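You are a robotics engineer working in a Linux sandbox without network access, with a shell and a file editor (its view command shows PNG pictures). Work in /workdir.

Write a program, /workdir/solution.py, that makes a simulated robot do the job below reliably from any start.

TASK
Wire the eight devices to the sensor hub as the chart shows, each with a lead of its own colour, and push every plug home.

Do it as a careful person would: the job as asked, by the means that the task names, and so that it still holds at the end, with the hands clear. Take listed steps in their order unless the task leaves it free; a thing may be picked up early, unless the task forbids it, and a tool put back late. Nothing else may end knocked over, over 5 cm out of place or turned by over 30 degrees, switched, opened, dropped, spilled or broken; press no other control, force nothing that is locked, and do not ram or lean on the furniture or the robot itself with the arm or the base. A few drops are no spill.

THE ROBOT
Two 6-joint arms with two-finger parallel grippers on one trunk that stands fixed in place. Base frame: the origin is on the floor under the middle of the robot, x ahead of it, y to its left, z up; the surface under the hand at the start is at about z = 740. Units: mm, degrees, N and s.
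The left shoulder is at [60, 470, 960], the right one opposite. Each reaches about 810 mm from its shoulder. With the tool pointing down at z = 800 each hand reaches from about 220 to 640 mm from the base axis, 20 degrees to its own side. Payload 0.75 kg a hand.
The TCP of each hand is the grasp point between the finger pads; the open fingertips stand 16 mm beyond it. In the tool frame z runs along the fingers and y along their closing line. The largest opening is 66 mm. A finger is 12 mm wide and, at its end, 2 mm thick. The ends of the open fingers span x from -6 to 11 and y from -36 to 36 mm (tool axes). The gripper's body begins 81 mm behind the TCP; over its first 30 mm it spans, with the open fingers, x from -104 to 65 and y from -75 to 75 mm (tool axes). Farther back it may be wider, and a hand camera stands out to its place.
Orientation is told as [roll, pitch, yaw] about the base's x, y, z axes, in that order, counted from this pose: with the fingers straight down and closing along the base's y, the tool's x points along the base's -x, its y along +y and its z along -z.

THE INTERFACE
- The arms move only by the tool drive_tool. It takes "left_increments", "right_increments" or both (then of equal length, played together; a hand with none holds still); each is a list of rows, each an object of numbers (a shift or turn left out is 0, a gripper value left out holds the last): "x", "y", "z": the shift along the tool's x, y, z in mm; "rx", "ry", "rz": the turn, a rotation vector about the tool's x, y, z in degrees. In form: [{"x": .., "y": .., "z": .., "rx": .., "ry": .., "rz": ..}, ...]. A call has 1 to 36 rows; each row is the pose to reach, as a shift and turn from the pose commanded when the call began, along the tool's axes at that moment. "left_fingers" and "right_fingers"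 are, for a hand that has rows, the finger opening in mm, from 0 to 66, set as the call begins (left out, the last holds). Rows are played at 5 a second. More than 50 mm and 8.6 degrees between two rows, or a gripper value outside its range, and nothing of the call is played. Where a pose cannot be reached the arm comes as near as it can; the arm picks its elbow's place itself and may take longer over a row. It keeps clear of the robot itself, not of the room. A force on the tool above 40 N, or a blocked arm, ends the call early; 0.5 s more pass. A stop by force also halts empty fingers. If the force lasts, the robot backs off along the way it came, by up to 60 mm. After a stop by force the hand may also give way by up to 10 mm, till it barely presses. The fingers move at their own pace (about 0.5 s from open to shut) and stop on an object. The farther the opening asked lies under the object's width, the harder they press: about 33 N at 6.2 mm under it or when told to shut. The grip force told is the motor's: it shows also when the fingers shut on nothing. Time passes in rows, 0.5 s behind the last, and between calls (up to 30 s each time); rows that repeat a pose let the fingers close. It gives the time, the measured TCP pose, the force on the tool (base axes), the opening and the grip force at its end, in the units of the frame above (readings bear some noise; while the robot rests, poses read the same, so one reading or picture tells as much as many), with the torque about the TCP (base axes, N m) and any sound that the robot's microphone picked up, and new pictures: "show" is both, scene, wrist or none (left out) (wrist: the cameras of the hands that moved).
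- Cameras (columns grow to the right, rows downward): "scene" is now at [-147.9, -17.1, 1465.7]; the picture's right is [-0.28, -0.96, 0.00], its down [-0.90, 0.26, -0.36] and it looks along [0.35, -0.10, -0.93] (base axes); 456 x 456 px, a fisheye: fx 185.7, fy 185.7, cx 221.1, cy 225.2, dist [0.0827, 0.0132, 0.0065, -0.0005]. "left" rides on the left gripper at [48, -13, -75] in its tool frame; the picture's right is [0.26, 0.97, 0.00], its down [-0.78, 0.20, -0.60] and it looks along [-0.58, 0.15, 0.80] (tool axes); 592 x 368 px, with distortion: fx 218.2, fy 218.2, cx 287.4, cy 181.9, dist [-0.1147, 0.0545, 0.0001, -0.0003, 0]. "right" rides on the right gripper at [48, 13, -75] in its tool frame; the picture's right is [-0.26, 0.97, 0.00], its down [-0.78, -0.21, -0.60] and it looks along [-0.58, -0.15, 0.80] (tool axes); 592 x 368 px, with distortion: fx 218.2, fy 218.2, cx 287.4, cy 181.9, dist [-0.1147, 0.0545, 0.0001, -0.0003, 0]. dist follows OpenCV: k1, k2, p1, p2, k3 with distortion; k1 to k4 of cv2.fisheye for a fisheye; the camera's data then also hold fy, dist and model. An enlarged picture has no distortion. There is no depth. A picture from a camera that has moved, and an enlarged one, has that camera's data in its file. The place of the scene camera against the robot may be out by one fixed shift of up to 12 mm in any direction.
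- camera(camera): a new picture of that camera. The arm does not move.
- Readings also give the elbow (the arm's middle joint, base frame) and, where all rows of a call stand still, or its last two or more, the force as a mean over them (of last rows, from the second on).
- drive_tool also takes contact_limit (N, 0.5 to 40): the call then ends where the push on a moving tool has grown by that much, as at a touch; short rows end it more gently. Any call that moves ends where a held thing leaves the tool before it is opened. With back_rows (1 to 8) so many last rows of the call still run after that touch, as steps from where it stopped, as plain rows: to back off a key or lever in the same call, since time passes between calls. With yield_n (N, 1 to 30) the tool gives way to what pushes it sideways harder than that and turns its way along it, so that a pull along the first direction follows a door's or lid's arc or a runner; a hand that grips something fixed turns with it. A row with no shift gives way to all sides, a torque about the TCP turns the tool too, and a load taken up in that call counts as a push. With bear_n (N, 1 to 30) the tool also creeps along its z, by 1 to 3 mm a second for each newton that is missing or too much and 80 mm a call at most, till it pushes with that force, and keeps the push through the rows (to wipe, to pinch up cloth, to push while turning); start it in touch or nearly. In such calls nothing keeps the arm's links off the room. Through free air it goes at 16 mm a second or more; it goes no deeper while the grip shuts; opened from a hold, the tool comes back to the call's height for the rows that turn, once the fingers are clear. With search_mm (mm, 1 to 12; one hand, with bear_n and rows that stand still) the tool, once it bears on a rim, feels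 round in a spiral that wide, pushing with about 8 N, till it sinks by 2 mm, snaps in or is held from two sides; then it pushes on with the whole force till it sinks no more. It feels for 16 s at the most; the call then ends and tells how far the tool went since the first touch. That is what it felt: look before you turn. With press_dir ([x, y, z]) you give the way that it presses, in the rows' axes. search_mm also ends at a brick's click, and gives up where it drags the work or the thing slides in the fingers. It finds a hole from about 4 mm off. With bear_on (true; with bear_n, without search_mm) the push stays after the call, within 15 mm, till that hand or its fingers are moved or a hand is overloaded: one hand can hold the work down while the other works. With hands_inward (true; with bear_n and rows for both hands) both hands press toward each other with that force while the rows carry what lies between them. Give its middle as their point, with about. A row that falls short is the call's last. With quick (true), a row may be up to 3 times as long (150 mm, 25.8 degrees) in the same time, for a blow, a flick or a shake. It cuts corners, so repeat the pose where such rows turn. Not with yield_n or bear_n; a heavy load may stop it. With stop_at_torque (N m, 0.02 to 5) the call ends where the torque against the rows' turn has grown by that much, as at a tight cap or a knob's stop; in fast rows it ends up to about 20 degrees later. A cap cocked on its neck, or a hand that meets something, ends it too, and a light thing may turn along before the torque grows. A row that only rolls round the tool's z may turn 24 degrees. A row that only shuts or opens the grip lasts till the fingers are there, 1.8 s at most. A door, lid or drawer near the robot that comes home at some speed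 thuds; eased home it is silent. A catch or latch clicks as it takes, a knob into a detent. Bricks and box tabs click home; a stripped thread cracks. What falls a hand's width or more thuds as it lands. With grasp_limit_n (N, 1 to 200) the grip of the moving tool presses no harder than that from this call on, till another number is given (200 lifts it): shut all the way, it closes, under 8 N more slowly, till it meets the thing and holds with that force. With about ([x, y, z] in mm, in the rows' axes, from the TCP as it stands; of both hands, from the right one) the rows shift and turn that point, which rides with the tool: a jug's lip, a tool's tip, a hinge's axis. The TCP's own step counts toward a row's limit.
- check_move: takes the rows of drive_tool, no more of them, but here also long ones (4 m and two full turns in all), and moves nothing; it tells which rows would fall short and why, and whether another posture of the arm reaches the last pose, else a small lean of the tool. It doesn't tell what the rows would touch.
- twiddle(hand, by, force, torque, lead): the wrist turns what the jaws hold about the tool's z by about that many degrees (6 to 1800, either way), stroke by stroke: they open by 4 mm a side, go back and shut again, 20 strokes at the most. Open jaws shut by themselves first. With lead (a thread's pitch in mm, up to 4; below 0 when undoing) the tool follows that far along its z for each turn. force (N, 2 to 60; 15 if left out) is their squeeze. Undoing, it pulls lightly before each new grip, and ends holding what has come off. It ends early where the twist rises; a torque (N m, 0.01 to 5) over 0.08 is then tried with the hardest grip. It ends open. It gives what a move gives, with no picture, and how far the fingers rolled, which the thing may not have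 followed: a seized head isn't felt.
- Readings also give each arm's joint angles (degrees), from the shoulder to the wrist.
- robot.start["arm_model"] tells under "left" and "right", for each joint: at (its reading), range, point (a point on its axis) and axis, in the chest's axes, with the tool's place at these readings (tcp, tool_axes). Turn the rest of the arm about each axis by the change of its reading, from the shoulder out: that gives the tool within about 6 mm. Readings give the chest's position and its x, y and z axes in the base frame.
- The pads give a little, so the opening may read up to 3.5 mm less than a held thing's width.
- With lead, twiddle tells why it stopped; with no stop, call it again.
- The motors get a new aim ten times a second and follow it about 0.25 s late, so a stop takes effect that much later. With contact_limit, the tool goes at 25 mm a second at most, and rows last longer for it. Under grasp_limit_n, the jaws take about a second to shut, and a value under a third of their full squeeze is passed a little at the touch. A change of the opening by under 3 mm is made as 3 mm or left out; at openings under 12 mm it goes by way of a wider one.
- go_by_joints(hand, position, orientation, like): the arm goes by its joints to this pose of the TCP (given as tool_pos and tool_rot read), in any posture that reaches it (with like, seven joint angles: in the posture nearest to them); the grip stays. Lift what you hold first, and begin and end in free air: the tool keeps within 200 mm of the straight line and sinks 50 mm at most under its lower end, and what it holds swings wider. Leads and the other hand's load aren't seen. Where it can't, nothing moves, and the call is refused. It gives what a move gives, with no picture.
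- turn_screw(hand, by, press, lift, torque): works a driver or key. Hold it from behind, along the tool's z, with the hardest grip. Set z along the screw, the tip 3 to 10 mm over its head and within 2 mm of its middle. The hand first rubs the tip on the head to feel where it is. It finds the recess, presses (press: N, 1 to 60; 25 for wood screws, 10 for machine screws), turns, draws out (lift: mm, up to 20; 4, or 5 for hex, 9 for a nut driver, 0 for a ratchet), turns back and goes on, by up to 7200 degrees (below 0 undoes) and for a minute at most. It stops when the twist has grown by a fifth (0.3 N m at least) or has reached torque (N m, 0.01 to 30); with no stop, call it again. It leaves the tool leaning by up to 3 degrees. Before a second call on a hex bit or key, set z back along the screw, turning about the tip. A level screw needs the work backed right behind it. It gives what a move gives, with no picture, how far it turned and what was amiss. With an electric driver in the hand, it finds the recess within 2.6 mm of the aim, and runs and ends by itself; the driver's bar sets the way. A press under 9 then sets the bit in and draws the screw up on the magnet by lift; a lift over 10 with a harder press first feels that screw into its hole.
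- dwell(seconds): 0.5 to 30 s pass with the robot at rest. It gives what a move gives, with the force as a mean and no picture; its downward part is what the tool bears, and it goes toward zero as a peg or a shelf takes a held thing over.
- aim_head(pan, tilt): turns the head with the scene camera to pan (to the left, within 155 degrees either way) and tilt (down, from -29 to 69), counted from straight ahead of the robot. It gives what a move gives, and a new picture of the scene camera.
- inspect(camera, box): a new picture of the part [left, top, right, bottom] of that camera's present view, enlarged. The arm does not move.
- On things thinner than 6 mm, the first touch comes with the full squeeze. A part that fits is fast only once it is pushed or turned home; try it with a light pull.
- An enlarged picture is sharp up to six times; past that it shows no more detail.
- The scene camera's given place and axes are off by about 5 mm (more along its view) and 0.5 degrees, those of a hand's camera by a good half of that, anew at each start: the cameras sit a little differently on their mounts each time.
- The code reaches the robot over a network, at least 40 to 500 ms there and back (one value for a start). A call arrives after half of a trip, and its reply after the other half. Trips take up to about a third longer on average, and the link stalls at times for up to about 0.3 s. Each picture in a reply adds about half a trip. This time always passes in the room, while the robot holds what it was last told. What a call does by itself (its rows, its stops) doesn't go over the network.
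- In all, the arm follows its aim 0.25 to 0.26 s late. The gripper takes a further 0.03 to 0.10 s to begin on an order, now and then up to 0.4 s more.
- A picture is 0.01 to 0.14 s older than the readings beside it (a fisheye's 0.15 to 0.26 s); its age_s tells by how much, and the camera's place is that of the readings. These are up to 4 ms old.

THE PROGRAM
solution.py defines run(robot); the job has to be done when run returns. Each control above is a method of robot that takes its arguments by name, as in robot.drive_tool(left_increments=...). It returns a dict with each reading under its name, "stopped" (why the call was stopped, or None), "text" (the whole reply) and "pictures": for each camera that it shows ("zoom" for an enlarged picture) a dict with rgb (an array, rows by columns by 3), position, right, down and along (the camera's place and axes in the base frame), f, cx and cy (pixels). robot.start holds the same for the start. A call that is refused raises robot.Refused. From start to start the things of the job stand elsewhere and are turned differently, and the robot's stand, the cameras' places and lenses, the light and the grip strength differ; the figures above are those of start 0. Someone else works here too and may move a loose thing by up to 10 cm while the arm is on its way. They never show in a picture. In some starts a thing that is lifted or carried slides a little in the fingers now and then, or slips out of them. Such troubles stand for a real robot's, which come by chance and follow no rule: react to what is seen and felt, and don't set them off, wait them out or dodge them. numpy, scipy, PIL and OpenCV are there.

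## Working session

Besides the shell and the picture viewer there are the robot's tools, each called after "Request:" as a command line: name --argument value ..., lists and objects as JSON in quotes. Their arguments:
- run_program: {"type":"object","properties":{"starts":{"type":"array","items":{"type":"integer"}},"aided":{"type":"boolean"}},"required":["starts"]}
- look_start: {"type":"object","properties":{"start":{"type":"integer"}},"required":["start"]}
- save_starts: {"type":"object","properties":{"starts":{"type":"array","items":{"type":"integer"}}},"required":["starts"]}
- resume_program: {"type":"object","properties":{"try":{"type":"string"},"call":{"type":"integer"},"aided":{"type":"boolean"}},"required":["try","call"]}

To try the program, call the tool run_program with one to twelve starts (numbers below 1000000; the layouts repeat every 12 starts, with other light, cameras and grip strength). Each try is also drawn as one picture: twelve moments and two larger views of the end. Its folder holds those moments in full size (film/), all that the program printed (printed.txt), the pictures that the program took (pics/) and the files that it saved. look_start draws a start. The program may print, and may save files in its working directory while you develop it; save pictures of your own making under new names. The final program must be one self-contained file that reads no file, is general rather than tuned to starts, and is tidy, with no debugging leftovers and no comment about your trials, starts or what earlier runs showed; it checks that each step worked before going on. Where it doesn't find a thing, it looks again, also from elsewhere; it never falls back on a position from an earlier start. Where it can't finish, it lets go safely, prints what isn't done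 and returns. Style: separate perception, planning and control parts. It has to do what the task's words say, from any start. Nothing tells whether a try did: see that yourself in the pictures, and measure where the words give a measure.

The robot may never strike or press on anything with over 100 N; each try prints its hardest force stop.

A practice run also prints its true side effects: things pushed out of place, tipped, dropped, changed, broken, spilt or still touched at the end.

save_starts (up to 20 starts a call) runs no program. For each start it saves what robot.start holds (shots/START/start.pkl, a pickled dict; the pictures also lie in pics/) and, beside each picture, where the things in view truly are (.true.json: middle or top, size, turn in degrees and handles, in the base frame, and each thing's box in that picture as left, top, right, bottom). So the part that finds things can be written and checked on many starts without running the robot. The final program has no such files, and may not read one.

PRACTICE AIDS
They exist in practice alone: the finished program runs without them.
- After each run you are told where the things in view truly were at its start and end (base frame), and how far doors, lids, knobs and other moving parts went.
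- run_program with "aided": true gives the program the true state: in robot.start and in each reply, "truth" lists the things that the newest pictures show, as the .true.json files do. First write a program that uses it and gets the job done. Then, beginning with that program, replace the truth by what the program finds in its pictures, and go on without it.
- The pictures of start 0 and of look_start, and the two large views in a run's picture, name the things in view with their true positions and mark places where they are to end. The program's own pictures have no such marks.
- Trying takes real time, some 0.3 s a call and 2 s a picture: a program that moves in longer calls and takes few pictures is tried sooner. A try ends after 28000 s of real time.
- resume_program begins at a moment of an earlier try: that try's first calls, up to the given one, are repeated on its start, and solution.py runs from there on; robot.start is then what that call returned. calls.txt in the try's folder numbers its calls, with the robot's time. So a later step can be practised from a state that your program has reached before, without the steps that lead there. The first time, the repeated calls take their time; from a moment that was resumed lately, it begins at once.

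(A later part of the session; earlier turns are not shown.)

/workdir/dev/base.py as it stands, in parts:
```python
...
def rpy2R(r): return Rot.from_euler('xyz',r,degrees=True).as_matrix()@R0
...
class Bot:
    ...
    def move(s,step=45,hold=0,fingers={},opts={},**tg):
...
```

View /workdir/runs/003_start0/film.png

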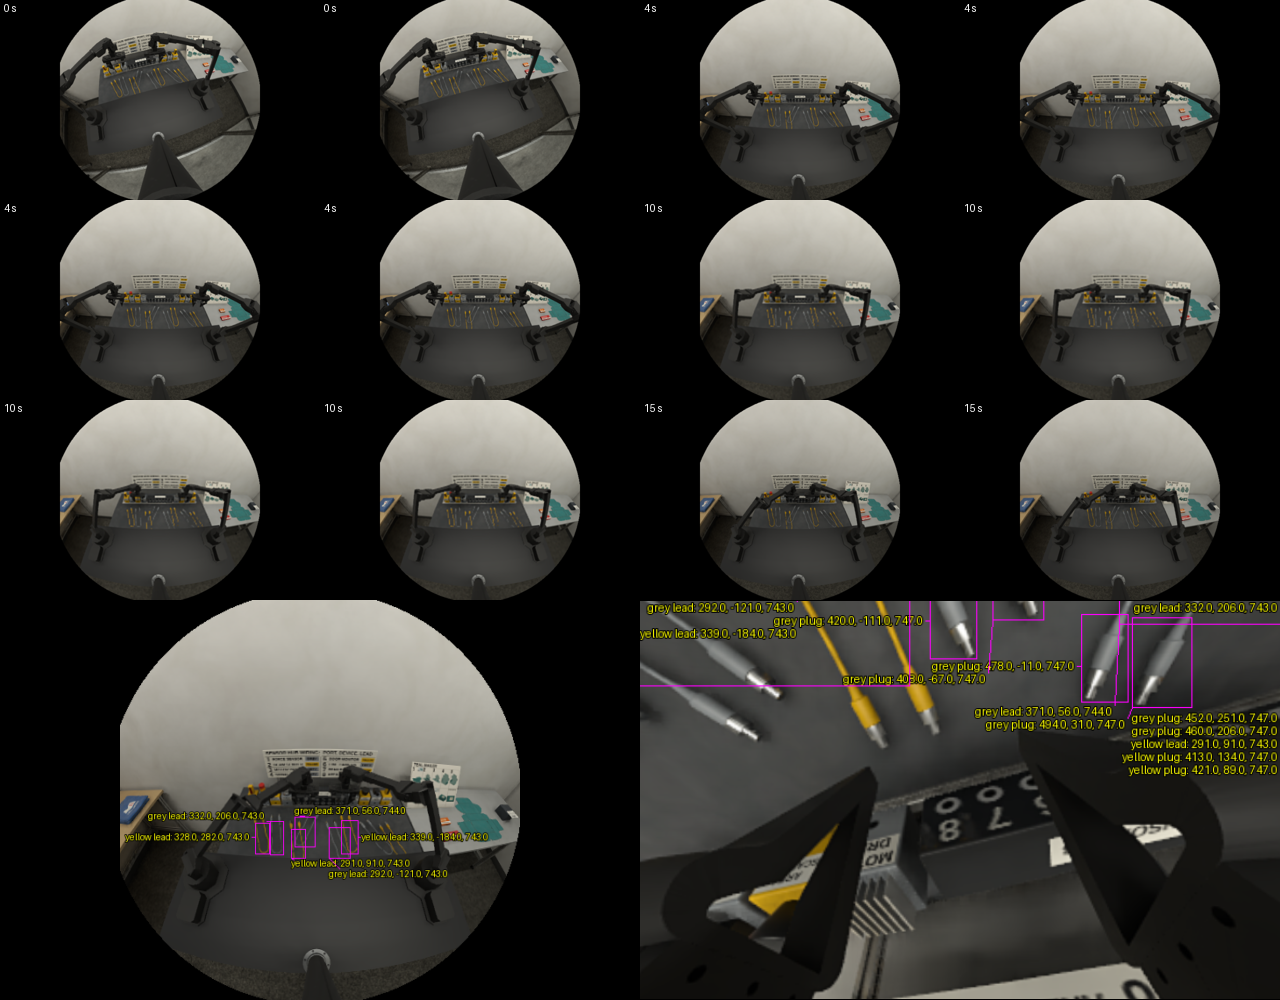

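View /workdir/runs/003_start0/pics/003_zoom.png

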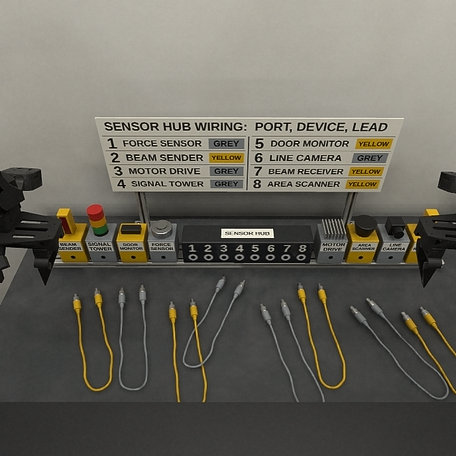

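```bash
cd /workdir; cat > dev/mont.py <<'EOF'
import sys,cv2,numpy as np
# usage: mont.py out cols scale files...
out,cols,sc=sys.argv[1],int(sys.argv[2]),float(sys.argv[3])
ims=[]
for f in sys.argv[4:]:
    rot=f.endswith(':r'); f=f[:-2] if rot else f
    im=cv2.imread(f)
    if rot: im=im[::-1,::-1].copy()
    im=cv2.resize(im,None,fx=sc,fy=sc,interpolation=cv2.INTER_CUBIC if sc>=1 else cv2.INTER_AREA)
    cv2.putText(im,f.split('/')[-1][:-4],(3,12),0,0.4,(0,255,0),1); ims.append(im)
H=max(i.shape[0] for i in ims);W=max(i.shape[1] for i in ims)
rows=(len(ims)+cols-1)//cols
M=np.zeros((rows*H,cols*W,3),np.uint8)
for k,i in enumerate(ims): M[k//cols*H:k//cols*H+i.shape[0],k%cols*W:k%cols*W+i.shape[1]]=i
cv2.imwrite(out,M)
EOF
P=runs/003_start0/pics; python3 dev/mont.py /tmp/m.png 2 1.5 $P/004_zoom.png $P/005_zoom.png $P/006_zoom.png $P/007_zoom.png; python3 dev/mont.py /tmp/m2.png 2 1.2 $P/008_left.png:r $P/008_right.png:r $P/010_zoom.png:r $P/011_zoom.png:r $P/013_zoom.png:r $P/014_zoom.png:r
```

```text
(no output)
```

View /tmp/m.png

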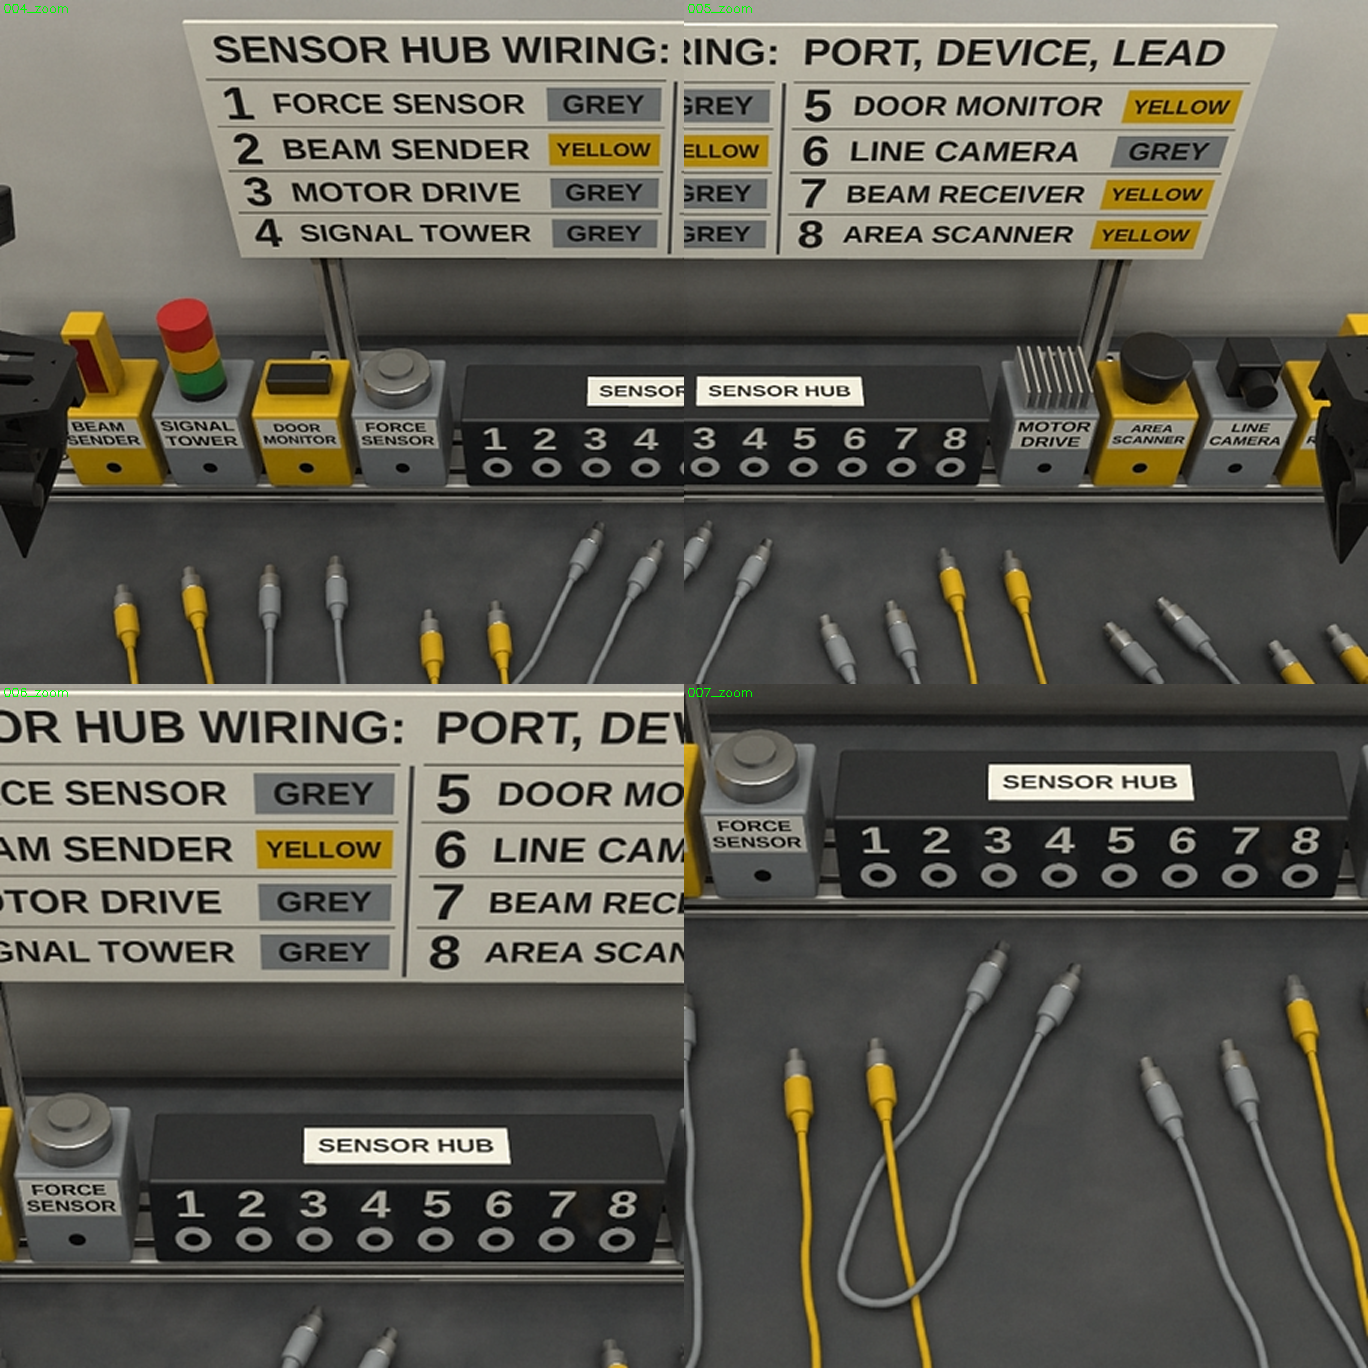

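View /tmp/m2.png

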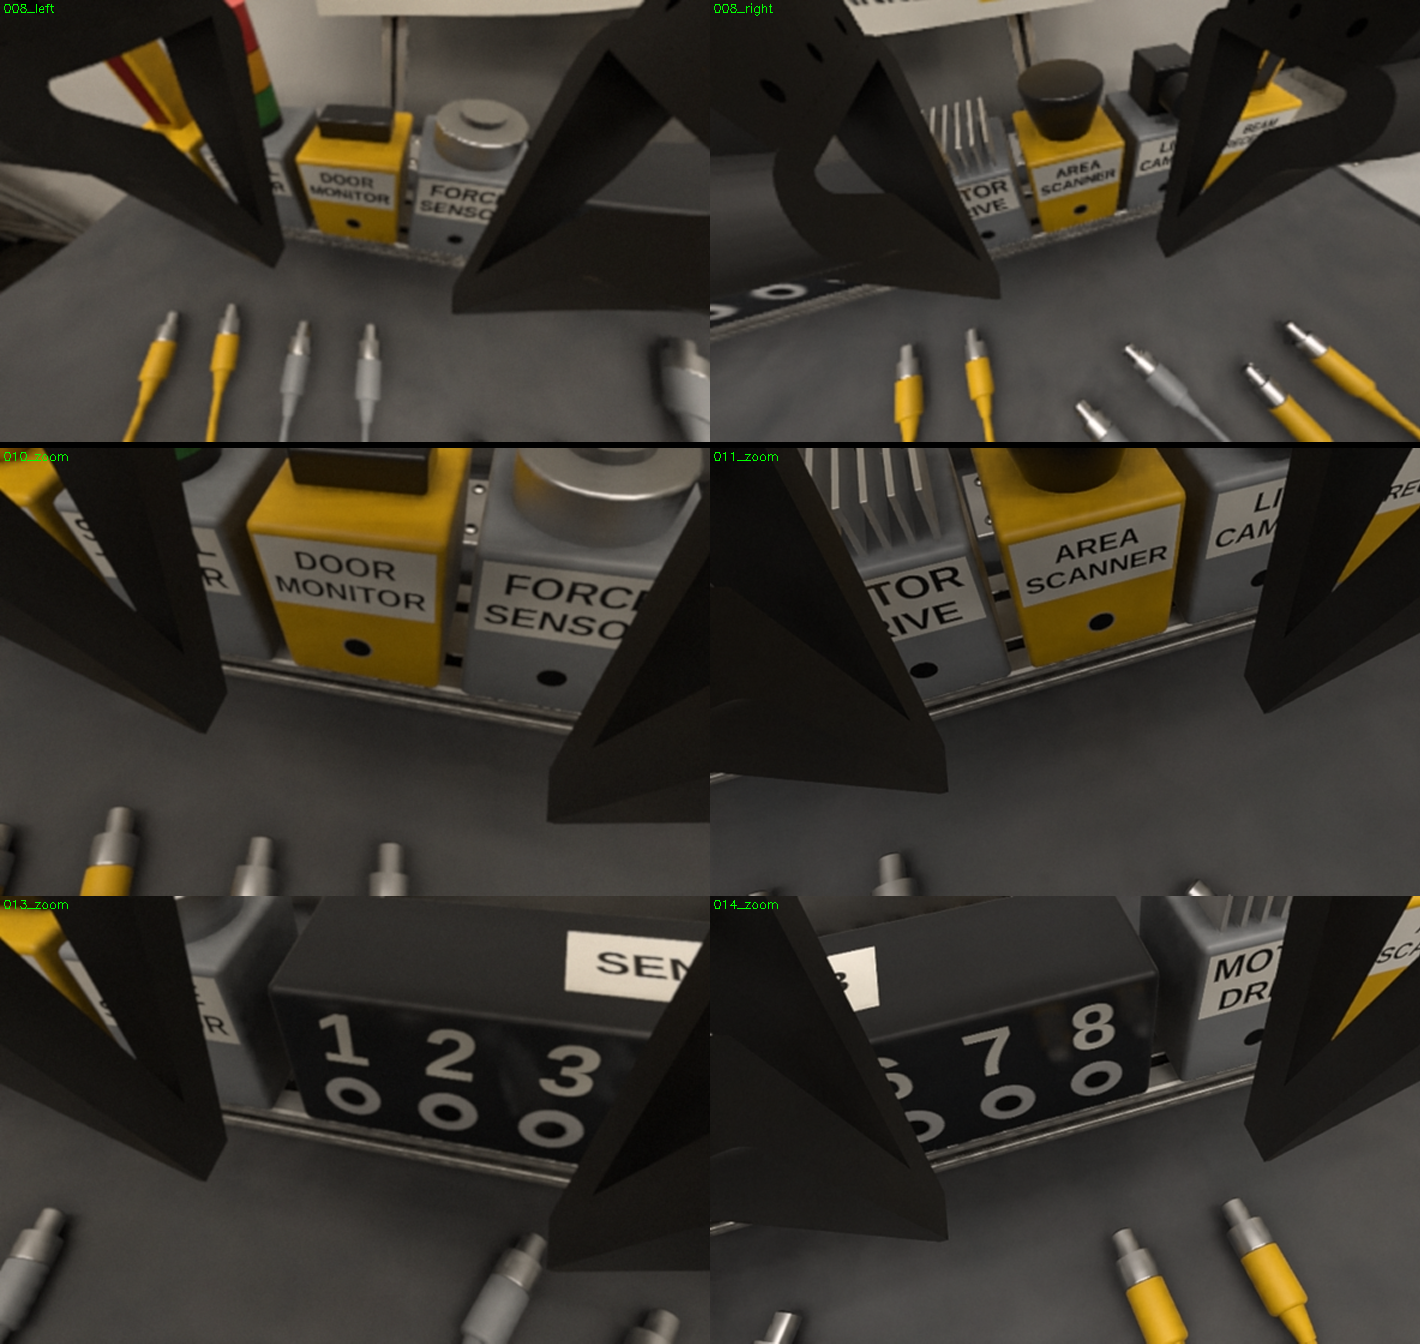

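```bash
cd /workdir; cat dev/base.py > solution.py; cat >> solution.py <<'EOF'
def run(robot):
    b=Bot(robot); log=[robot.start]
    r=b.move(left=([200,470,1000],rpy2R([0,0,0])),right=([200,-470,1000],rpy2R([0,0,0])),hold=2)
    print(r['text']); log.append(r)
    r=robot.aim_head(pan=0,tilt=50); log.append(r)
    for box in ([120,120,330,330],[140,150,230,240],[215,150,305,240],[140,205,230,295],[215,205,305,295]):
        r=robot.inspect(camera='scene',box=box); log.append(r)
    pickle.dump(log,open('log.pkl','wb'))
EOF
```

```text
(no output)
```

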